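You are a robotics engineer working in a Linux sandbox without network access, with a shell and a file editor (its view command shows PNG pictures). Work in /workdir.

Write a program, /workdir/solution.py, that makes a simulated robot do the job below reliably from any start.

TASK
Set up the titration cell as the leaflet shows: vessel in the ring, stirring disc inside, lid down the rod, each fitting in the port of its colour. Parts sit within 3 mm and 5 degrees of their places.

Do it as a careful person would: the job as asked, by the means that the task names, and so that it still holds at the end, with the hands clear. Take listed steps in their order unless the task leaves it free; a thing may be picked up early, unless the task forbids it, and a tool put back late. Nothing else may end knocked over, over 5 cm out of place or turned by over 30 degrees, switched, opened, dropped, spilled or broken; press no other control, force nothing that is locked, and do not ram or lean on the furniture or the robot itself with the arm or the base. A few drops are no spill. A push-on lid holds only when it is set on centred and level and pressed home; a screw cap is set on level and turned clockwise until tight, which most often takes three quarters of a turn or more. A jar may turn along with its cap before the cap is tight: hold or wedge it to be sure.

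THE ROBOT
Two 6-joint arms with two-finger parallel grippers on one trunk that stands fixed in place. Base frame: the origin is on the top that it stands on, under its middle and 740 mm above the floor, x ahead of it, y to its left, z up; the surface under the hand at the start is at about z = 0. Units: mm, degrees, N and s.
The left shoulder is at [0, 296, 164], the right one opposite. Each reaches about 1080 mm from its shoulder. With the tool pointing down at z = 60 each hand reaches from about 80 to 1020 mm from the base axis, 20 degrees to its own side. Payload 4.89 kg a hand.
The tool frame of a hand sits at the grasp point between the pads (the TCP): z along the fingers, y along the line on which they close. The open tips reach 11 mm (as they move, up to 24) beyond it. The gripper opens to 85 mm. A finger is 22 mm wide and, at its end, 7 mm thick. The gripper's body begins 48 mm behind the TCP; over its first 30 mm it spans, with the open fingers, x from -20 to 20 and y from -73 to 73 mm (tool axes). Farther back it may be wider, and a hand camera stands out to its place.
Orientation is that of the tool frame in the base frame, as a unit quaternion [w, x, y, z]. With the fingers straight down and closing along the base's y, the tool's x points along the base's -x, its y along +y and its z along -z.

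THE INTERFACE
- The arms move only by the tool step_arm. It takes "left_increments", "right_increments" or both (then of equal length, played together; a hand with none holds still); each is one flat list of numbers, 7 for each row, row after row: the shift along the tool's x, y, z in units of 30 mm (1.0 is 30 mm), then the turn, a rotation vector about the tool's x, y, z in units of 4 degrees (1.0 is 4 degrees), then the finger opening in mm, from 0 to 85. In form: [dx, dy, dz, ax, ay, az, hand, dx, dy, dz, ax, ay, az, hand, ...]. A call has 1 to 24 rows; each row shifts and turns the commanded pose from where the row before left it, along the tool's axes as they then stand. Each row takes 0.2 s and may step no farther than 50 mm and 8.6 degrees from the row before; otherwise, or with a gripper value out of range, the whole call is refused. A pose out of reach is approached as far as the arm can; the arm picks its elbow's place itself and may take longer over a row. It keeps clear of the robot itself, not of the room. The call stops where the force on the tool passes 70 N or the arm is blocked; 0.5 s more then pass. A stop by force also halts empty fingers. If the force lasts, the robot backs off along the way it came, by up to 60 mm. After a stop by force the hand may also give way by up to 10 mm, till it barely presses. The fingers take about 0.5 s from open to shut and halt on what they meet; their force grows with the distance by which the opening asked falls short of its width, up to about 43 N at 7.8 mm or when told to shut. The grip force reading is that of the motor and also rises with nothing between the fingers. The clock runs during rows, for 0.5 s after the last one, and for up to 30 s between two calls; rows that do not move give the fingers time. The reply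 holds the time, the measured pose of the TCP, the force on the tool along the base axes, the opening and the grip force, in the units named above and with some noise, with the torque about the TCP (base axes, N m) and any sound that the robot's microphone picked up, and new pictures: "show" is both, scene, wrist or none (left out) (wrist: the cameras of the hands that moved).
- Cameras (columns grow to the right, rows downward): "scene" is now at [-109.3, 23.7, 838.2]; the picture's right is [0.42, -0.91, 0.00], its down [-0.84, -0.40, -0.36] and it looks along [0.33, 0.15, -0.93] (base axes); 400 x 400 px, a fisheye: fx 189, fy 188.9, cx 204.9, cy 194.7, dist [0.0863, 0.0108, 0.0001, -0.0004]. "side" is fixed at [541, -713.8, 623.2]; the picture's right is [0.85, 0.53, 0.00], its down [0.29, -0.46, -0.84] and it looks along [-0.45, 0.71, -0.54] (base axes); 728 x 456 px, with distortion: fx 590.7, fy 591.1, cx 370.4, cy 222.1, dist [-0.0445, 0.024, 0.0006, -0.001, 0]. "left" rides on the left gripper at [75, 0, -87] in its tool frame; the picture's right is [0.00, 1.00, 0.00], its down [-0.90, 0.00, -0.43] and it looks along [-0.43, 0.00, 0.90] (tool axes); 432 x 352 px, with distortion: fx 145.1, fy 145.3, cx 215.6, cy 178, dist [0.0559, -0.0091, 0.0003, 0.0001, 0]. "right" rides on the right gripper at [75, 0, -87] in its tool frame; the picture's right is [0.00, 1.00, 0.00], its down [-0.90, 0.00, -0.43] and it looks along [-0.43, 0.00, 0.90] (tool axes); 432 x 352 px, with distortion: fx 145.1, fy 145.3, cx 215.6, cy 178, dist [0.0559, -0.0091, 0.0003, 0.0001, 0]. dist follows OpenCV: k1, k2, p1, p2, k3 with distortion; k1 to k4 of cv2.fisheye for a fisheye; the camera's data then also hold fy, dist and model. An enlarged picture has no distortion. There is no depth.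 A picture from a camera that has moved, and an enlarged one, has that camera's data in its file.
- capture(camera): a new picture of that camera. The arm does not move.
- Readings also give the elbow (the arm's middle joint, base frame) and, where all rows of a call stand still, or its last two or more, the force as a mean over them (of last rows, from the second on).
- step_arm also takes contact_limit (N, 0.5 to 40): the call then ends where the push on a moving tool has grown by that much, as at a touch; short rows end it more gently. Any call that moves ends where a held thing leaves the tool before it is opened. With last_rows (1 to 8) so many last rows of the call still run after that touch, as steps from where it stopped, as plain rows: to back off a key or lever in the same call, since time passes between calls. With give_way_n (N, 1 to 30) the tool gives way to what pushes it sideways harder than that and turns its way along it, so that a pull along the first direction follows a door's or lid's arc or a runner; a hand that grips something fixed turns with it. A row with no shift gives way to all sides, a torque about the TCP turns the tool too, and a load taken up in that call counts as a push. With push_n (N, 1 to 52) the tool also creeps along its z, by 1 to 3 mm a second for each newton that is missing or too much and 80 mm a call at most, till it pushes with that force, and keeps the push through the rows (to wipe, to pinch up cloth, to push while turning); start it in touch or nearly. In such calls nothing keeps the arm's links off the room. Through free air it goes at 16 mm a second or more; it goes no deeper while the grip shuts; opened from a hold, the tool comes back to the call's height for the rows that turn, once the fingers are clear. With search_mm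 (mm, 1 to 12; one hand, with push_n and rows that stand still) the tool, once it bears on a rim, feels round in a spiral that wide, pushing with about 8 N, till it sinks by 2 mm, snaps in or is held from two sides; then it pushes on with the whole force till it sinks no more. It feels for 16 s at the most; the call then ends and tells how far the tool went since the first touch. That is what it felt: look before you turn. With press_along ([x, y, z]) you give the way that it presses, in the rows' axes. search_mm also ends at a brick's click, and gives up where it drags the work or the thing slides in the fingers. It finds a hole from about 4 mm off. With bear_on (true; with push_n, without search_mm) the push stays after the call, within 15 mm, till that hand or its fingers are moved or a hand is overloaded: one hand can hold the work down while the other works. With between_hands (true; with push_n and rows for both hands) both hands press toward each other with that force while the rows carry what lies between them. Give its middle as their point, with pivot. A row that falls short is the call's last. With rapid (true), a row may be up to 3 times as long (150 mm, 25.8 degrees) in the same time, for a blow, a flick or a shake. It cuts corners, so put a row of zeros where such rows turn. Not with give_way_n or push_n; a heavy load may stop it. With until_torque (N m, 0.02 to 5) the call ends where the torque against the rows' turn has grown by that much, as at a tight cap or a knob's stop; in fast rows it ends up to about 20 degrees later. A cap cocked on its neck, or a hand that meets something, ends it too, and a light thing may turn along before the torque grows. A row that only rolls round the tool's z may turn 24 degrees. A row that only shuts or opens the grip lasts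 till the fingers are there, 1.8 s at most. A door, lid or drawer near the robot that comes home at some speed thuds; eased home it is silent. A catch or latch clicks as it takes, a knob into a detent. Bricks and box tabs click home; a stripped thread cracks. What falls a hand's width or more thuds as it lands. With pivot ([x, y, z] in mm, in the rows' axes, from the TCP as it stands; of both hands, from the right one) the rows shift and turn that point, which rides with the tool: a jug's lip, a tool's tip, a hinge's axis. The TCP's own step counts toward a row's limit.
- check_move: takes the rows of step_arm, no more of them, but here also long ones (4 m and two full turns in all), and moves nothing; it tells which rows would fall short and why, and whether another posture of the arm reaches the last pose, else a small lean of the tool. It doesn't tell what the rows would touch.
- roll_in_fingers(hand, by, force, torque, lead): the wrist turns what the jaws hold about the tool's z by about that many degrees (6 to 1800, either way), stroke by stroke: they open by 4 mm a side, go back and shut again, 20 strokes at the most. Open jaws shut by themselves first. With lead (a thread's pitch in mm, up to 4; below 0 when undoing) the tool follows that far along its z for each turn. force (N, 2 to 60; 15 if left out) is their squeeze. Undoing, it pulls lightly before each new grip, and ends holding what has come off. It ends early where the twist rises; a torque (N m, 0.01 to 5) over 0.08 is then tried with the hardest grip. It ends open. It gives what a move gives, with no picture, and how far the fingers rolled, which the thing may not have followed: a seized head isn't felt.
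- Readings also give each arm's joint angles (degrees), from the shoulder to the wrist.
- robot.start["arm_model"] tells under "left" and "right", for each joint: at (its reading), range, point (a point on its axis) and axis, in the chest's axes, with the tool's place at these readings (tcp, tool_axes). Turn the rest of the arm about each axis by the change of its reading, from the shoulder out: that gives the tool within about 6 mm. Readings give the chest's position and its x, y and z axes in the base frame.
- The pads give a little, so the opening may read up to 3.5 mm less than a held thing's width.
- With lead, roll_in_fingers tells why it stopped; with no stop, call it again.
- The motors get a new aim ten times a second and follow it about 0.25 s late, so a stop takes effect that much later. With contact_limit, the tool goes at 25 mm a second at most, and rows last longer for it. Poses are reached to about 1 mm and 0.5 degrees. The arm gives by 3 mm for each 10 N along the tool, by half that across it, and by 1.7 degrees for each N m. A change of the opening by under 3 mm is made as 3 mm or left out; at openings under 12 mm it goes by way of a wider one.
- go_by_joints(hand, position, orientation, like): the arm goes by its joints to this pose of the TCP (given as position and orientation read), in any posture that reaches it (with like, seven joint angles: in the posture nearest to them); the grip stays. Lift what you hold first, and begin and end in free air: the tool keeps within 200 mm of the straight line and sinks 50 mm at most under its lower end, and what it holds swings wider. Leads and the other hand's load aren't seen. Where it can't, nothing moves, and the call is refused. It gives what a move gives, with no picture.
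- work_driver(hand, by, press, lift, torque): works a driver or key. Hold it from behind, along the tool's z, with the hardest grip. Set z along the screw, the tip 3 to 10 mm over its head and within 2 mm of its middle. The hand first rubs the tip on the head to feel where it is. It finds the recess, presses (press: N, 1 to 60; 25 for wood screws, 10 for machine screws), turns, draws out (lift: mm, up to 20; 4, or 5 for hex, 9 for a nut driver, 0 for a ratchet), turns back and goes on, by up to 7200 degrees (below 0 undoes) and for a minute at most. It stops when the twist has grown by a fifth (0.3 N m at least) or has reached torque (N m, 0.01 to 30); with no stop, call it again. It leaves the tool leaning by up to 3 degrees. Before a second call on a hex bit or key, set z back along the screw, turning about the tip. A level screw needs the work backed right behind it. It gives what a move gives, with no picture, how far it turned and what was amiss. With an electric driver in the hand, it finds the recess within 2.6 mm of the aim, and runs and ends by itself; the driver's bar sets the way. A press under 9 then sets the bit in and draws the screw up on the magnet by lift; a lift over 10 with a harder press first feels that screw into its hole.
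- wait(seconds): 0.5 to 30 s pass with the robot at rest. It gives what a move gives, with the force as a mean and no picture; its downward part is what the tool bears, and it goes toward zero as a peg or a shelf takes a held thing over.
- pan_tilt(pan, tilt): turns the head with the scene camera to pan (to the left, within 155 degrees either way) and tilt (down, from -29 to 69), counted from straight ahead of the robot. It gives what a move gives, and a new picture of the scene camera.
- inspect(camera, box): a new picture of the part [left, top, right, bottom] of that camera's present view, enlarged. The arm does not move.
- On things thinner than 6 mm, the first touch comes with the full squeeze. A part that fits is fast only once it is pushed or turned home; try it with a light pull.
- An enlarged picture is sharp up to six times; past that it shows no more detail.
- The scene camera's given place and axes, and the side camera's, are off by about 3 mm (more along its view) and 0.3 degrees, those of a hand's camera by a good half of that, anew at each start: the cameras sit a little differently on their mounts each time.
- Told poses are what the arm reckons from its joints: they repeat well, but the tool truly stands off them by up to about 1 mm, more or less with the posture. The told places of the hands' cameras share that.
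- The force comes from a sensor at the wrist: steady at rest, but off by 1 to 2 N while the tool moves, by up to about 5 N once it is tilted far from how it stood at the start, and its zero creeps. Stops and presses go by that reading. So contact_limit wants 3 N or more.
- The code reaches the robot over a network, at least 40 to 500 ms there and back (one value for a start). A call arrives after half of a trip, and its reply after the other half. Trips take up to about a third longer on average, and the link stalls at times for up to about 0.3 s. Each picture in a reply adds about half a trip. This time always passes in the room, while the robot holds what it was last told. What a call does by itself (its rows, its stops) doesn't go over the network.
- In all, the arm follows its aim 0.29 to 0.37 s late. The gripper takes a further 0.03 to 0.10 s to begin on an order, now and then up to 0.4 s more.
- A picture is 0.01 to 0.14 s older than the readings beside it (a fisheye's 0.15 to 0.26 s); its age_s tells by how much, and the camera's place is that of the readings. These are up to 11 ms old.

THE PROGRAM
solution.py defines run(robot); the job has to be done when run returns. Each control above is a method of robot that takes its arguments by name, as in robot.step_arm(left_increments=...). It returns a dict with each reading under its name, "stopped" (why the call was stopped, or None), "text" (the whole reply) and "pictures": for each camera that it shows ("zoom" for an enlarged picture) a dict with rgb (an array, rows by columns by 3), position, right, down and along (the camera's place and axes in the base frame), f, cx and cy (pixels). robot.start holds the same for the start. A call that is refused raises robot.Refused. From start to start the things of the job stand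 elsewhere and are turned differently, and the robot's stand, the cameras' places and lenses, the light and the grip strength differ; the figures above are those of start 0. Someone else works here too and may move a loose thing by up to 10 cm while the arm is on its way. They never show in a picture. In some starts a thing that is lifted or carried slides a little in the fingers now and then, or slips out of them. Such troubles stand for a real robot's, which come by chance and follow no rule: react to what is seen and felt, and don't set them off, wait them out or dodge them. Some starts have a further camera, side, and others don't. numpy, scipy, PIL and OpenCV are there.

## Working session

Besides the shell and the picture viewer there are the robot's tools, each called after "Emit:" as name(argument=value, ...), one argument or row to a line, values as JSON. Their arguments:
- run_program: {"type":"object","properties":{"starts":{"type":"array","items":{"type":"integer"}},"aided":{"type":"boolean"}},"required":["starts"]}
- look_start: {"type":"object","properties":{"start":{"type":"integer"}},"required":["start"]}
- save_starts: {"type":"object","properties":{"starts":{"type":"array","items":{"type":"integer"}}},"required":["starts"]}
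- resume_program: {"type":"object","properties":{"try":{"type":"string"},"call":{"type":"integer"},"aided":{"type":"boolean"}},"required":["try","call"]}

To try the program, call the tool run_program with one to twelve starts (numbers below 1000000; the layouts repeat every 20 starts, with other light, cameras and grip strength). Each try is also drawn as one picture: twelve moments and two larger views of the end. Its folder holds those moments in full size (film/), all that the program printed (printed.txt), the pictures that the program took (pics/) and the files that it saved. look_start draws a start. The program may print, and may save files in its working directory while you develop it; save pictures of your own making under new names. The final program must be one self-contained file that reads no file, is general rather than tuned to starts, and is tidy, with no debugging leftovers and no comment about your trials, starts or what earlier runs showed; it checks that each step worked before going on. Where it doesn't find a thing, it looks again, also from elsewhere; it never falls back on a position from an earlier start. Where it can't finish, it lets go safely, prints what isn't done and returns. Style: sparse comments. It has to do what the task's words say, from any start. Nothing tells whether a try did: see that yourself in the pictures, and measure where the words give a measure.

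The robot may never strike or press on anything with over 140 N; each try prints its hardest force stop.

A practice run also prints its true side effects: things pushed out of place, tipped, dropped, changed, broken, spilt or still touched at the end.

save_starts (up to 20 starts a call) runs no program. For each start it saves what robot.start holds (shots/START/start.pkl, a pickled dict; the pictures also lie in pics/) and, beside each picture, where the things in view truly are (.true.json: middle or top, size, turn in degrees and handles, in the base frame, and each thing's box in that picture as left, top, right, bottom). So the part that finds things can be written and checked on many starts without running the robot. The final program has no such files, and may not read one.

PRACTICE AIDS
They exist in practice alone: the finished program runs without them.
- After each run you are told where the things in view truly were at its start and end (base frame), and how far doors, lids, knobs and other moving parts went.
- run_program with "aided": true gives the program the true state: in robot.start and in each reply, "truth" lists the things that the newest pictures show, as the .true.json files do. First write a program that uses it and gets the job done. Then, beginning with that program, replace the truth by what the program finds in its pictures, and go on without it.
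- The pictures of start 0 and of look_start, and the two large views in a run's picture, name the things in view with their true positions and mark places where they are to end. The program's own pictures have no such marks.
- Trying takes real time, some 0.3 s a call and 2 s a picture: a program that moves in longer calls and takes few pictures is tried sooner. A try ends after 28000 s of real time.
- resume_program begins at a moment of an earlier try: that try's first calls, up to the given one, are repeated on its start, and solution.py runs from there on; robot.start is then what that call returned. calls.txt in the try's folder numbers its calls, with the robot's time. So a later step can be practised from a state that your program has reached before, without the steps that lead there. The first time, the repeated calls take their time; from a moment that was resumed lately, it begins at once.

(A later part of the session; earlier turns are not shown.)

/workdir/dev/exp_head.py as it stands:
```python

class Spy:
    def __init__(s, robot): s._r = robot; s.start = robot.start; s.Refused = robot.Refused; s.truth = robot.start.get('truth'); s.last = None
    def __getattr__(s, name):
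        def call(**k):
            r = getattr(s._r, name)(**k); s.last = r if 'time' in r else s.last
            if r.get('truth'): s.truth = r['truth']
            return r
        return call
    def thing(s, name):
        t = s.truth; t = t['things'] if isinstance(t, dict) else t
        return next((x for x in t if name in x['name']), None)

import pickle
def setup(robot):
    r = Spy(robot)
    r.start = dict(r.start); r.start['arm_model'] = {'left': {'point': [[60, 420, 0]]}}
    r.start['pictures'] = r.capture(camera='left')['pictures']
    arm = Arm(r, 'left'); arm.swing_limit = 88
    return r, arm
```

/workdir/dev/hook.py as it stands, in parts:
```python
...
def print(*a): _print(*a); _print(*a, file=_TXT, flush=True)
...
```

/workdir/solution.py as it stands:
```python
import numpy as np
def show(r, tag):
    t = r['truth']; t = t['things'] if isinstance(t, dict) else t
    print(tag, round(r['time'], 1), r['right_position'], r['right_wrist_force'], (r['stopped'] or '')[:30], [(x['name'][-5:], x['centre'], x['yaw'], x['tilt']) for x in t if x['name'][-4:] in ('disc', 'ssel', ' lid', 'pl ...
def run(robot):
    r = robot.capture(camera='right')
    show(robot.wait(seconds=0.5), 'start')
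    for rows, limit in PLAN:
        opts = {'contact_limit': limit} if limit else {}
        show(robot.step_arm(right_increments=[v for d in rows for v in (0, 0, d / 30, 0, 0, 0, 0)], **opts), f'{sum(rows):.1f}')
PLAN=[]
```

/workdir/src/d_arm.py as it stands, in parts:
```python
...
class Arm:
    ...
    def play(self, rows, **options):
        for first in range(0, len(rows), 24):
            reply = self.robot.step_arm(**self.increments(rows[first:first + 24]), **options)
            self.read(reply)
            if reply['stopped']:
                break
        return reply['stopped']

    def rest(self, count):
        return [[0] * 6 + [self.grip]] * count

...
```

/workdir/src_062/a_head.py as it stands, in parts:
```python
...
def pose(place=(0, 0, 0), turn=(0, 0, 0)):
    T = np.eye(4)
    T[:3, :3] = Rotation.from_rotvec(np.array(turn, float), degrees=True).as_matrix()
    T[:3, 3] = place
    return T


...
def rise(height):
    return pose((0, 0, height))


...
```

Emit:
resume_program(
  try="runs/067_start55",
  call=250,
  aided=true,
)

```text
start 55: the program ran to its end; ended at 359 s after 2 calls; force stops 0; side effects: tc plug is still touched; picture: runs/069_start55/film.png
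truly, at the start (base frame, mm): titration stand middle [342.0, 77.0, 80.0], turned 66.0 degrees; titration vessel middle [344.0, 412.0, 48.0], turned -33.0 degrees; stirring disc middle [272.0, 406.0, 13.0], turned -100.0 degrees; cell lid middle [371.0, 309.0, 22.0], turned -97.0 degrees; septum plug middle [349.0, -149.0, 76.0], turned -56.0 degrees; dosing tip middle [302.0, -80.0, 61.0], turned -56.0 degrees; platinum electrode middle [372.0, -184.0, 69.0], turned -56.0 degrees; drying tube middle [326.0, -115.0, 102.0], turned -56.0 degrees; label tape roll middle [640.0, 590.0, 10.0], turned -90.0 degrees; titration cell leaflet middle [593.0, 28.0, 133.0], turned -87.0 degrees; fitting holder middle [334.0, -134.0, 37.0], turned -56.0 degrees; lens wipe box middle [640.0, -410.0, 35.0], turned -97.0 degrees
truly, at the end (base frame, mm): titration stand middle [191.0, 146.0, 80.0], turned 58.0 degrees; titration vessel middle [203.0, 139.0, 86.0], turned -95.0 degrees; stirring disc middle [190.0, 130.0, 55.0], turned -140.0 degrees; cell lid middle [185.0, 150.0, 132.0], turned 59.0 degrees; septum plug middle [207.0, 122.0, 146.0], turned 33.0 degrees; dosing tip middle [303.0, -79.0, 61.0], turned -57.0 degrees; platinum electrode middle [372.0, -184.0, 69.0], turned -56.0 degrees; drying tube middle [326.0, -114.0, 102.0], turned -56.0 degrees; cell parts holder middle [299.0, 340.0, 4.0], turned -100.0 degrees; fitting holder middle [334.0, -134.0, 37.0], turned -56.0 degrees; titration cell leaflet middle [593.0, 28.0, 133.0], turned -87.0 degrees
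start 359.4 [207.2, 122.3, 170.8] [-0.9, -2.5, 12.5]  [('essel', [203.0, 139.0, 86.0], -95.0, 0), (' disc', [190.0, 130.0, 55.0], -140.0, 0), ('l lid', [185.0, 150.0, 132.0], 59.0, 0), (' plug', [207.0, 122.0, 146.0], 33.0, 2)] []
```

```bash
cd /workdir && cat > /tmp/exp.py <<'EOF'

def run(robot):
    r = Spy(robot); r.start = dict(r.start); r.start['arm_model'] = {'right': {'point': [[60, -420, 0]]}}
    r.start['pictures'] = r.capture(camera='right')['pictures']
    arm = Arm(r, 'right'); arm.swing_limit = 88; arm.grip = 0.0
    arm.play(arm.rest(2)); top = arm.tool.copy(); seat = top[2, 3] - 21
    rng = np.random.default_rng(SEED); out = open('k.txt', 'w')
    def state():
        d, l, p = r.thing('disc'), r.thing('lid'), r.thing('plug')
        return np.r_[d['centre'], d['yaw']], f"lid z{l['centre'][2]:.0f} t{l['tilt']} plug {p['centre'][2]-140:.0f} t{p['tilt']}"
    last = state()[0]
    def note(tag):
        nonlocal last
        d, s = state(); mv = d - last; last = d
        print(f"{tag} h{arm.tool[2,3]-seat:.1f} F{arm.force.round(0).tolist()} {s}", 'DISC ' + str(mv.tolist()) if np.abs(mv).max() > 1.5 else '', end=' | ', file=out)
    for i in range(N):
        off = pose((*rng.uniform(-0.7, 0.7, 2), 0)) @ top
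        try:
            arm.go(off, 2); print(i, (off - top)[:2, 3].round(1), end=' ', file=out)
            METHOD(arm, off, note)
            arm.aim = arm.tool
            arm.go(rise(top[2, 3] - arm.tool[2, 3]) @ arm.tool, 2, 30); note('up')
        except Trouble as e: note('TROUBLE')
        print(file=out, flush=True)
        if r.thing('lid')['centre'][2] > 136 or arm.opening < 10: break
def old(arm, off, note):
    note('dn' + 'TS'[not arm.go(rise(-19.5) @ off, 2, 14)])
EOF
(cat src/*.py dev/exp_head.py /tmp/exp.py; echo "SEED=0; N=25; METHOD=old") > solution.py
```

```text
(no output)
```

Emit:
resume_program(
  try="runs/067_start55",
  call=249,
  aided=true,
)

```text
start 55: the program ran to its end; ended at 364 s after 6 calls; force stops 0; side effects: tc plug is still touched; picture: runs/070_start55/film.png
truly, at the start (base frame, mm): titration stand middle [342.0, 77.0, 80.0], turned 66.0 degrees; titration vessel middle [344.0, 412.0, 48.0], turned -33.0 degrees; stirring disc middle [272.0, 406.0, 13.0], turned -100.0 degrees; cell lid middle [371.0, 309.0, 22.0], turned -97.0 degrees; septum plug middle [349.0, -149.0, 76.0], turned -56.0 degrees; dosing tip middle [302.0, -80.0, 61.0], turned -56.0 degrees; platinum electrode middle [372.0, -184.0, 69.0], turned -56.0 degrees; drying tube middle [326.0, -115.0, 102.0], turned -56.0 degrees; label tape roll middle [640.0, 590.0, 10.0], turned -90.0 degrees; titration cell leaflet middle [593.0, 28.0, 133.0], turned -87.0 degrees; fitting holder middle [334.0, -134.0, 37.0], turned -56.0 degrees; lens wipe box middle [640.0, -410.0, 35.0], turned -97.0 degrees
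truly, at the end (base frame, mm): titration stand middle [191.0, 146.0, 80.0], turned 58.0 degrees; titration vessel middle [203.0, 138.0, 86.0], turned -95.0 degrees; stirring disc middle [203.0, 138.0, 55.0], turned -143.0 degrees; cell lid middle [185.0, 150.0, 146.0], turned 58.0 degrees; septum plug middle [207.0, 121.0, 160.0], turned 32.0 degrees; dosing tip middle [303.0, -79.0, 61.0], turned -57.0 degrees; platinum electrode middle [372.0, -184.0, 69.0], turned -56.0 degrees; drying tube middle [326.0, -114.0, 102.0], turned -56.0 degrees; cell parts holder middle [299.0, 340.0, 4.0], turned -100.0 degrees; fitting holder middle [334.0, -134.0, 37.0], turned -56.0 degrees; titration cell leaflet middle [593.0, 28.0, 133.0], turned -87.0 degrees
```

```bash
cd /workdir && cat $(ls -d runs/* | tail -1)/k.txt
```

```text
0 [ 0.2 -0.3] dnT h7.4 F[-0.0, -2.0, 12.0] lid z132 t0 plug 7 t0  | up h20.8 F[0.0, 0.0, -1.0] lid z146 t0 plug 20 t0  | 
```

```bash
cd /workdir && cat build.sh && ./build.sh && wc -l solution.py src/*.py && ls runs | tail -20 && awk 'length>100' solution.py | wc -l
```

```text
#!/bin/bash
cd /workdir
cat src/*.py > solution.py
if [ "$1" = dev ]; then cat dev/hook.py >> solution.py; fi
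python -m py_compile solution.py && wc -l solution.py
1514 solution.py
  1514 solution.py
    87 src/a_head.py
   177 src/b_shapes.py
   305 src/c_vision.py
   228 src/d_arm.py
   717 src/e_job.py
  3028 total
064_start64
064_start65
064_start66
064_start67
064_start70
064_start72
065_start65
065_start67
065_start73
065_start76
066_start67
067_start55
067_start67
067_start70
067_start71
067_start74
067_start76
068_start55
069_start55
070_start55
0
```

```bash
cd /workdir && cat src/d_arm.py
```

```text
# -------------------------------------------------------------------- arms

DOWN = pitch(180)
ROLL_LIMIT = 160
YIELD_PER_NEWTON = 0.3
LENS_PLACE = (75, 0, -87)
WRIST, WRIST_ASIDE = (0, 0, -242), 133
BERTHS = {(-110, 0): 200, (30, -340): 250}  # what the left hand gives the mast and the right arm
BLIND_SWING = 12    # how far outward an arm may turn without knowing what stands by its foot
FINEST = 4          # pixels to the mm; the models are not finer than that


def clearance(tool, opening, points):
    """The least distance between the hand and the points."""
    low, high = hand_boxes(opening).transpose(1, 0, 2)
    local = apply(inv(tool), points)[:, None]
    outside = np.maximum(low - local, local - high)
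    return (norm(np.maximum(outside, 0), axis=2) + np.minimum(outside.max(2), 0)).min(initial=99)


def lowest_of_hand(tool, opening):
    return tool[2, 3] + (hand_boxes(opening) * tool[2, :3]).min(1).sum(1).min()


class Arm:
    """An arm with its gripper and camera. aim is the pose commanded, tool the one measured.

    While it holds a part, held is that part's pose in the tool frame.
    """

    def __init__(self, robot, side):
        self.robot, self.side = robot, side
        self.sign = 1 if side == 'left' else -1
        self.foot = np.array(robot.start['arm_model'][side]['point'][0][:2])
        self.read(robot.start)
        self.aim, self.grip = self.tool, 85.0
        self.lens = robot.start['pictures'][side]
        self.mount = inv(self.tool) @ camera_pose(self.lens)
        self.correction, self.white = np.eye(4), np.ones(3, np.float32)
        self.offsets, self.swing_limit = [], BLIND_SWING
        self.part = self.held = None

    def read(self, reply):
        w, x, y, z = reply[self.side + '_orientation']
        self.tool = pose(reply[self.side + '_position'],
                         Rotation.from_quat([x, y, z, w]).as_rotvec(degrees=True))
        self.opening = reply[self.side + '_opening']
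        self.force = np.array(reply[self.side + '_wrist_force'])

    def wrist_offset(self, T):
        return apply(T, WRIST)[:2] - self.foot

    def swing_at(self, T):
        """How far the arm is turned outward on its foot with the tool at T."""
        x, y = self.wrist_offset(T)
        aside = np.arcsin(min(1, WRIST_ASIDE / np.hypot(x, y)))
        return np.degrees(self.sign * np.arctan2(y, x) + aside)

    def roll_at(self, T):
        """The last joint's angle with the tool at T."""
        axis = np.cross(T[:3, 2], spin(self.sign * self.swing_at(T))[:3, 1])
        return np.degrees(np.arctan2(-self.sign * axis @ T[:3, 1], -axis @ T[:3, 0]))

    def mind(self, points):
        """Limits the swing so that the shoulder, which juts out inward, stays off the points."""
        x, y = (points[:, :2] - self.foot).T
        girth = np.sqrt(80 ** 2 - np.clip(164 - points[:, 2], 0, 80) ** 2)
        away = np.maximum(np.hypot(x, y), 81)
        limits = 90 + np.degrees(self.sign * np.arctan2(y, x) - np.arcsin(girth / away))
        in_sweep = (girth > 0) & (away < np.hypot(220, girth))
        self.swing_limit = max(BLIND_SWING, limits[in_sweep].min(initial=62) - 2)

    def crowding(self, point):
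        """The shift that takes a hand at this point clear of the mast and the other arm."""
        shift = np.zeros(2)
        for (x, y), berth in BERTHS.items():
            apart = point[:2] + shift - (x, y * self.sign)
            shift += unit(apart) * max(0, berth - norm(apart))
        return shift

    def eased(self, T):
        """T, shifted to keep off the robot itself and within the arm's swing and reach."""
        T = pose((*self.crowding(T[:3, 3]), 0)) @ T
        inward = -self.sign * spin(self.sign * self.swing_limit)[:2, 1]
        offset = self.wrist_offset(T)
        wrist = offset + inward * max(0, WRIST_ASIDE - inward @ offset)
        return pose((*unit(wrist) * np.clip(norm(wrist), 220, 780) - offset, 0)) @ T

    def upright(self, place, roll):
        """Fingers down at about this place, with the last joint at about this angle."""
        T = self.eased(pose(place) @ DOWN)
        return T @ spin(self.sign * (self.roll_at(T) - roll))

    def path(self, start, goal, pace, turn_pace=8.3):
        """Poses along a straight line, rolling the way round that the last joint allows."""
        shift = goal[:3, 3] - start[:3, 3]
        swing = unit(np.cross(start[:3, 2], goal[:3, 2])) * angle_between(start[:3, 2], goal[:3, 2])

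        def on_the_way(share, twist):
            T = pose(turn=share * swing) @ start @ spin(share * twist)
            T[:3, 3] = start[:3, 3] + share * shift
            return T

        unrolled = on_the_way(1, 0)
        twist = heading_of(inv(unrolled) @ goal)
        roll = self.roll_at(start)
        roll += wrap(self.roll_at(unrolled) - roll) - self.sign * twist
        if abs(roll) > 180:
            twist += 360 * self.sign * np.sign(roll)
        count = 1 + int(max(norm(shift) / pace, np.hypot(twist, norm(swing)) / turn_pace))
        return [on_the_way(i / count, twist) for i in range(count + 1)]

    def rows(self, start, goal, *paces):
        poses = self.path(start, goal, *paces)
        steps = [inv(a) @ b for a, b in zip(poses, poses[1:])]
        return [[*step[:3, 3] / 30, *turn_of(step) / 4, self.grip] for step in steps]

    def increments(self, rows):
        return {self.side + '_increments': [float(value) for row in rows for value in row]}

    def play(self, rows, **options):
        for first in range(0, len(rows), 24):
            reply = self.robot.step_arm(**self.increments(rows[first:first + 24]), **options)
            self.read(reply)
            if reply['stopped']:
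                break
        return reply['stopped']

    def rest(self, count):
        return [[0] * 6 + [self.grip]] * count

    def reaches(self, *poses):
        path = (self.aim,) + poses
        rows = [row for a, b in zip(path, path[1:]) for row in self.rows(a, b, 200, 60)]
        return 'every row is in reach' in self.robot.check_move(**self.increments(rows))['text']

    def go(self, goal, pace=40, touch=None):
        """Moves to the goal. With touch (N) it stops at a contact, and tells whether it did."""
        options = {'contact_limit': touch} if touch else {}
        for _ in range(2):
            stopped = self.play(self.rows(self.aim, goal, pace) + self.rest(1), **options)
            miss = inv(goal) @ self.tool
            arrived = not stopped and norm(miss[:3, 3]) < 4 and norm(turn_of(miss)) < 3
            loaded = not stopped and norm(self.force) > 6
            if loaded:
                self.aim = goal
            elif arrived:
                self.aim = goal @ pose(0.3 * miss[:3, 3], 0.3 * turn_of(miss))
            else:
                self.aim = self.tool
            self.check_load()
            if arrived or (touch and (stopped or loaded)):
                return not arrived
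            if stopped or loaded:
                break
        raise Trouble(f'the {self.side} arm did not get where it was going')

    def rock(self, motion, dwell=0):
        """Gives the load a motion in its own frame, in three rows, and takes it straight back."""
        far = self.aim @ self.held @ motion @ inv(self.held)
        paces = 50, norm(turn_of(motion)) / 2.5
        there, back = self.rows(self.aim, far, *paces), self.rows(far, self.aim, *paces)
        if self.play(there + self.rest(dwell) + back + self.rest(2)):
            self.aim = self.tool
            self.check_load()
            raise Trouble(f'the {self.side} arm was stopped')

    def press(self, force, search=0):
        """Pushes straight down, feeling round for a hole if asked to, and eases off again."""
        options = {'search_mm': search} if search else {}
        self.play(self.rest(5), push_n=force, press_along=(-self.tool[2, :3]).tolist(), **options)
        self.aim = self.tool
        if not search:
            self.aim = rise(-YIELD_PER_NEWTON * force) @ self.tool
            self.go(self.tool)
        self.check_load()

        self.grip = float(opening)
        self.play(self.rest(2))

    def take(self, part, T):
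        self.set_grip(part.width + 5)
        held = inv(self.tool) @ T
        held[1, 3] = 0
        self.set_grip(0)
        if abs(self.opening - part.width + 0.7) > 3:
            self.set_grip(part.gape)
            raise Trouble('the fingers did not close on it')
        self.part, self.held = part, held

    def release(self, opening):
        self.part = self.held = None
        self.set_grip(opening)

    def check_load(self):
        if self.part and self.opening < self.part.width - 5:
            self.release(self.part.gape)
            raise Trouble('it slipped out of the fingers')

    def lowest(self, T):
        """The height of the lowest point of hand and load with the tool at T."""
        load = apply(T @ self.held, self.part.shape.skin)[:, 2] if self.part else []
        return min([lowest_of_hand(T, 0), *load])

    def picture(self, points):
        """An enlarged picture that shows these points."""
        lens = self.lens
        c = apply(inv(self.tool @ self.mount), points)
        rays = np.clip(c / np.maximum(c[:, 2:], 1.0), -1.5, 1.5)
        rays[:, 2] = 1
        matrix = np.array([[lens['f'], 0, lens['cx']], [0, lens['f'], lens['cy']], [0, 0, 1]])
        uv = cv2.projectPoints(rays, np.zeros(3), np.zeros(3), matrix, lens['dist'])[0][:, 0]
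        size = np.array(lens['rgb'].shape[1::-1])
        zoom = min(6, FINEST * c[:, 2].mean() / lens['f'])
        margin = np.maximum(10, (size / zoom - np.ptp(uv, axis=0)) / 2)
        low = np.clip(uv.min(0) - margin, 0, size - 40)
        high = np.clip(uv.max(0) + margin, low + 40, size)
        box = [int(value) for value in (*low, *high)]
        picture = self.robot.inspect(camera=self.side, box=box)['pictures']['zoom']
        # The told places of camera and tool differ by a steady offset; the tool's counts.
        self.offsets.append(picture['position'] - apply(self.tool, LENS_PLACE))
        return dict(picture, position=picture['position'] - np.median(self.offsets, 0))

    def view(self, shape, T):
        return View(self.picture(apply(T, shape.skin)), self)
```

```bash
cd /workdir && sed -n 1,330p src/e_job.py
```

```text
# --------------------------------------------------------------------- job

SEEN = 0.4          # the grade from which a fit counts as a sighting
DISC_SEEN = 0.55    # the same for the disc, whose few edges fit many things
HIGH = 330          # the hand's height for looking round, well over the leaflet
FAR = 475           # a wrist that is lower than that reaches no farther ahead
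STANDOFF = 45
TOUCH = 5
STEEPEST = 24       # the most that the vessel is tipped
RACK_BELOW = np.vstack([circle(22, z, 12) for z in range(-70, -5, 12)])
LEANS = (0, 5, -5, 10, -10, 20, -20, 30, -30, 40, -40, 45, -45)
STEEP_LEANS = tuple(side * lean for lean in range(60, 181, 15) for side in (1, -1))
ATTITUDES = [spin(a) @ pitch(tilt) for tilt in range(0, 181, 18)
             for a in np.arange(0, 360, 20 / max(np.sin(np.radians(tilt)), 0.01))]


def resting_poses(part, fallen):
    """The ways a part may rest, as poses about the origin."""
    if part is VESSEL and fallen:
        return [rise(33) @ spin(a) @ pitch(90) @ pose(-part.head) for a in range(0, 360, 20)]
    if part is LID:
        return [rise(20 if fallen else 26) @ spin(a) @ pose((0, ROD, 0)) for a in range(0, 360, 15)]
    return [rise(RACK_TOP if part in FITTINGS else 6)]


def in_rack(part, T):
    return part in FITTINGS and tilt_of(T) < 20


def visible_shape(part, T):
    if part is DISC:
        return part.shaded
    return part.socketed if in_rack(part, T) else part.shape


def fit_standing(part, guess, views):
    spread = (3, 3, 1, 1, 1, 0) if in_rack(part, guess) else (4, 4, 4, 8, 8, 6)
    return fit(visible_shape(part, guess), guess, views, spread)


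def fit_disc(middle, views):
    """Tries every attitude; a tilt has to fit clearly better than lying flat."""
    guesses = [pose(middle) @ T @ pose(-DISC.head) for T in ATTITUDES if tilt_of(T) < 91]
    T, value = best_fit(DISC.shaded, guesses, views, (2, 2, 3, 5, 5, 5))
    flat = fit(DISC.shaded, pose(apply(T, DISC.head) - DISC.head), views, (2, 2, 3, 0, 0, 0))
    return flat if flat[1] > value - 0.05 else (T, value)


def fit_fallen(part, head, views):
    """The same for a part that has fallen, and most likely lies on its side."""
    guesses = [pose(head) @ T @ pose(-part.head) for T in ATTITUDES]
    lying = [T for T in guesses if abs(tilt_of(T) - 90) < 1]
    flat = best_fit(part.shape, lying, views, (5, 5, 8, 0, 0, 8))
    T, value = best_fit(part.shape, guesses, views, (4, 4, 8, 8, 8, 8))
    T, value = flat if flat[1] > value - 0.1 else (T, value)
    if part is VESSEL:   # only its white graduation tells one end from the other
        T = max(T, T @ rise(part.top) @ pitch(180), key=lambda U: sum(
            view.sample('light', view.project(apply(U, GRADUATION))[None]).sum() for view in views))
    return T, value


def fit_loose(part, guess, views):
    if part is DISC:
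        return fit_disc(apply(guess, part.head), views)
    if part is not LID and tilt_of(guess) > 45:
        return fit_fallen(part, apply(guess, part.head), views)
    return fit_standing(part, guess, views)


def settled(part, T):
    """T without what the fit cannot tell: a slight tilt, and a round part's turn."""
    middle, axis = apply(T, part.shape.middle), T[:3, 2]
    if part is DISC and axis[2] < 0:
        axis = -axis
    tilt, way = angle_between(UP, axis), np.degrees(np.arctan2(axis[1], axis[0]))
    if tilt < 4:
        tilt = way = 0
    turn = heading_of(T) - way if part is LID else 0
    return pose(middle) @ spin(way) @ pitch(tilt) @ spin(turn) @ pose(-part.shape.middle)


def ways_to_hold(part, tilt):
    """Poses of the part in the tool frame, each with a cost."""
    if part is LID:
        turns = {side + off: abs(off) / 10 + (side == 90)
                 for side in (90, 270) for off in (0, 15, -15, 30, -30)}
    else:
        turns = dict.fromkeys(range(0, 360, 15), 0)
    steep = part is not LID and tilt > (0 if part is DISC else 30)
    for turn, cost in turns.items():
        for lean in LEANS + (STEEP_LEANS if steep else ()):
            for shift in (0, 5, -5) if part is DISC else (0,):
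                yield (pose((shift, 0, 0)) @ inv(part.hold(turn, lean)),
                       cost + min(abs(lean), 45) / 8 + abs(shift) / 5)


def off_flat(part, held):
    """How far the part is from lying flat while the fingers point down."""
    lean = np.degrees(np.arctan2(held[0, 2], held[2, 2]))
    return wrap(2 * (lean if part is DISC else lean - 90)) / 2


def askew(part, held):
    """Whether it is held so that the hand could not bring it to its seat."""
    if part is DISC:
        return abs(off_flat(part, held)) > 6 or abs(apply(held, part.head)[0]) > 2.5
    return part is not LID and angle_between(held[:3, 2], -UP) > 51


def tipping(way, angle):
    """Tips the vessel about the disc's level, so that its floor slopes down this way."""
    return rise(9) @ pose(turn=angle * unit(np.cross(UP, way))) @ rise(-9)


def disc_in(vessel, shape, views):
    """Where the disc lies flat in the vessel, relative to the middle of its floor, or None."""
    vessel = fit(VESSEL.shaded, vessel, views, (0.6, 0.6, 0.6, 0, 0, 0))[0]
    floor = vessel @ inv(VESSEL.seat) @ DISC.seat
    guesses = [floor] + [floor @ pose(place) for place in circle(11, 0, 6)]
    T, value = best_fit(shape, guesses, views, (4, 4, 1, 0, 0, 0))
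    return inv(floor) @ T if value > DISC_SEEN else None


def kept_off(tool, openings, floor, tray):
    """The tool's pose, raised until the fingers clear the floor and the tray."""
    tool = rise(max(0, floor + 2 - min(lowest_of_hand(tool, gap) for gap in openings))) @ tool
    while min(clearance(tool, gap, tray) for gap in openings) < 1.5:
        tool = rise(1) @ tool
    return tool


class Job:
    """Keeps what is known of the scene: the cell's pose, and sightings of the loose parts."""

    def __init__(self, robot):
        self.left, self.right = Arm(robot, 'left'), Arm(robot, 'right')
        self.refused = robot.Refused
        self.active, self.ready = None, []
        self.cell, self.seated = None, []
        self.sightings, self.homes, self.blocked = {}, {}, []
        self.disc_inside, self.coaxings, self.faults = False, 0, []
        self.ceiling = ROD_TOP + 15

    # ------------------------------------------------------------ moving

    def above(self, arm, T):
        """T, raised until hand and load pass over everything on the table."""
        return rise(max(0, self.ceiling - arm.lowest(T))) @ T

    def travel(self, arm, goal):
        lifted = self.above(arm, arm.aim)
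        if lifted[2, 3] > arm.aim[2, 3] + 2:
            arm.go(lifted, 25)
        goal = self.above(arm, goal)
        tightest = max(arm.path(arm.aim, goal, 30), key=lambda T: norm(arm.eased(T) - T))
        if norm(arm.eased(tightest) - tightest) > 10:
            arm.go(self.above(arm, arm.eased(tightest)))
        arm.go(goal)

    def approach(self, arm, goal):
        self.travel(arm, goal)
        if arm.go(goal, 5, TOUCH):
            raise Trouble('something is in the way')

    def park(self, arm):
        self.travel(arm, pose((540, 385 * arm.sign, 450)) @ DOWN)

    def use(self, arm):
        """Gives the table to this arm; the first time, it calibrates and looks over its side."""
        if self.active is not arm:
            self.park(self.right if arm is self.left else self.left)
            self.active = arm
        if arm not in self.ready:
            self.travel(arm, pose((330, 130 * arm.sign, HIGH)) @ DOWN)
            table = np.median(arm.picture(circle(240, 0, 12, 290, 130 * arm.sign))['rgb'], (0, 1))
            arm.white = (table / table.mean()).astype(np.float32)
            self.calibrate(arm)
            self.take_stock(arm)
            self.ready.append(arm)
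        return arm

    # ------------------------------------------------------------ seeing

    def survey(self, arm, lanes, x=330):
        arm.swing_limit, views = BLIND_SWING, []
        for y in lanes:
            self.travel(arm, arm.eased(pose((x, y * arm.sign, HIGH)) @ DOWN))
            views.append(View(arm.picture(circle(240, 0, 12, x - 40, y * arm.sign)), arm))
        return views

    def look(self, arm, shape, T, roll=0, back=0, aside=80, height=HIGH):
        """Two enlarged views of a thing, from either side."""
        over = arm.upright((*apply(T, shape.middle)[:2], height), roll)
        stations = [over @ pose((-back, side, 0)) for side in (aside, -aside)]
        shift = max((arm.eased(S)[:3, 3] - S[:3, 3] for S in stations), key=norm)
        views = []
        for station in stations:
            self.travel(arm, arm.eased(pose(shift) @ station))
            views.append(arm.view(shape, T))
        return views

    def cell_shape(self, painted=False):
        """What shows best of the cell: the stand, or once it is on, the lid."""
        shapes = [part.shape.shifted(part.seat[:3, 3]) for part in self.seated if part is not DISC]
        shapes = shapes[1:] if LID in self.seated else [STAND] + shapes
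        return Shape(sum((s.walls for s in shapes), []), sum((s.rings for s in shapes), []),
                     shapes[0].paint if painted else [], shapes[0].middle)

    def cell_guesses(self, arm):
        """Where to look for the cell: where last seen, then wherever a survey shows it."""
        if self.cell is not None:
            yield self.cell
        shape = self.cell_shape(painted=True)
        rests = [spin(a) for a in range(0, 360, 20)]
        for x in (330, 300, 220, 430):
            views = self.survey(arm, (140, 0, -140) if x == 330 else (210, 80, -50, -180), x)
            found = [(None, 0)]
            for T in candidates(shape, rests, views, lambda places: 1, keep=4):
                seen = showing(views, apply(T, shape.middle))
                T = fit(shape, T, seen, (3, 3, 2, 0, 0, 8))[0]
                found.append(fit(shape, best_heading(shape, T, seen), seen, (1, 1, 2, 0, 0, 3)))
            T, value = max(found, key=lambda f: f[1])
            if value > SEEN:
                yield pose((*T[:2, 3], 0)) @ spin(heading_of(T))
        raise Lost('the stand is not to be found')

    def find_cell(self, arm, roll=0, back=55, aside=60, hiders=()):
        shape = self.cell_shape().behind(hiders)
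        for guess in self.cell_guesses(arm):
            views = self.look(arm, shape, guess, roll, back, aside, height=0)
            T, value = fit(shape, guess, views, (3, 3, 0, 0, 0, 3))
            grades = [grade(shape, T, [view]) for view in views if view.shows(shape, T)]
            if value > SEEN and min(grades, default=value) > 0.8 * SEEN:
                self.cell = T
                return views

    def calibrate(self, arm):
        """Finds how the camera sits on the hand, from views all round the cell."""
        shape = self.cell_shape()
        for guess in self.cell_guesses(arm):
            views = []
            for roll, height in ((-135, 200), (-45, 250), (45, 200), (135, 250)):
                self.travel(arm, arm.upright(guess[:3, 3] + height * UP, roll))
                views.append(arm.view(shape, guess))
            fits = [fit(shape, guess, [view], (5, 5, 4, 0, 0, 3))[0] for view in views]
            place = np.mean([T[:3, 3] for T in fits], 0) * (1, 1, 0)
            turn = np.median([heading_of(inv(guess) @ T) for T in fits])
            shift = np.mean([(place - T[:3, 3]) @ view.camera[:3, :3]
                             for T, view in zip(fits, views)], 0)
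            for view in views:
                view.camera = view.camera @ pose(shift)
            T = refine(shape, pose(place) @ spin(heading_of(guess) + turn), views, pose(place),
                       (3, 3, 0, 0, 0, 3), mount=(2, 2, 2, 0.3, 0.3, 0.3))
            if min(grade(shape, T, [view]) for view in views) > SEEN:
                self.cell, arm.correction = T, inv(views[0].told) @ views[0].camera
                return

    def scan(self, part, views, fallen):
        """The likeliest poses of a loose part in the views of a survey."""
        def allowed(places):
            return norm(places[:, :2] - self.cell[:2, 3], axis=1) > 50

        if part is DISC:
            return [pose(place) @ rise(-5) for place in bright_spots(views, 11, 4 * fallen)[:4]]
        if fallen and part in FITTINGS:
            spots = coloured_spots(views, part.shape.paint[0][0], self.cell_shape(), self.cell)
            return [pose(place) @ pitch(90) @ pose(-part.head) for place in spots]
        rests = resting_poses(part, fallen)
        found = [fit_standing(part, T, showing(views, apply(T, part.shape.middle)))
                 for T in candidates(visible_shape(part, rests[0]), rests, views, allowed)]
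        poses = []
        for T, value in sorted(found, key=lambda f: -f[1]):
            middle = apply(T, part.shape.middle)
            if value > 0.1 and all(norm(middle - apply(U, part.shape.middle)) > 15 for U in poses):
                poses.append(T)
        return poses[:2]

    def take_stock(self, arm):
        """Surveys the arm's own side for the loose parts that belong there."""
        views = self.survey(arm, (-10, 110, 230, 350))
        for part in PARTS:
            if part not in self.seated and self.arm_for(part) is arm:
                self.sightings[part] = self.scan(part, views, fallen=False)
        return views

    def arm_for(self, part, y=0):
        """The arm on the part's usual side, unless it lies well over on the other."""
        return self.left if y > (100 if part in FITTINGS else -100) else self.right

    def part_guesses(self, part):
        """Where to look for a part: where last seen, then in ever wider surveys."""
        usual = self.arm_for(part)
        if usual not in self.ready:
            self.use(usual)
        yield from self.sightings[part]
        views = self.take_stock(self.use(usual))
        yield from self.sightings[part]
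        yield from self.scan(part, views, fallen=True)
        across = (460, 320, 190, 60, -70, -200)
        other = self.left if usual is self.right else self.right
        for arm, x, lanes in ((usual, 260, across), (usual, 430, across), (other, 330, across[:4])):
            views = self.survey(self.use(arm), lanes, x)
            for fallen in (False, True):
                yield from self.scan(part, views, fallen)
        raise Lost('it is not to be found')

    def locate(self, part):
        """Finds a loose part, with the arm that is to take it."""
        needed = DISC_SEEN if part is DISC else SEEN
        for guess in self.part_guesses(part):
            arm = self.use(self.arm_for(part, apply(guess, part.head)[1]))
            arm.mind(self.obstacles([]))
            for roll in (0, 90, -90):
                views = self.look(arm, visible_shape(part, guess), guess, roll)
                guess, value = fit_loose(part, guess, views)
                if value > needed and apply(guess, part.shape.skin)[:, 2].min() > -6:
                    self.sightings[part] = [settled(part, guess)]
                    return arm, views
                if value < 0.8 * needed:
                    break

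    def sight_load(self, arm):
        """Measures how the part sits in the fingers, in case it has slid."""
        part = arm.part
        views = [arm.view(part.shaded, arm.tool @ arm.held)]
        T = arm.tool @ arm.held
        frame = T @ rise(part.pinch) @ spin(np.degrees(np.arctan2(-arm.held[1, 0], arm.held[1, 1])))
        tilt, turn = 0 if part is DISC else 6, 4 if part is LID else 0
        best = fit(part.shaded, T, views, (0.4, 0, 0.4, 0, 0.3, 0), frame)[1]
        # One view tells little about depth, so a freer fit has to be clearly better.
```

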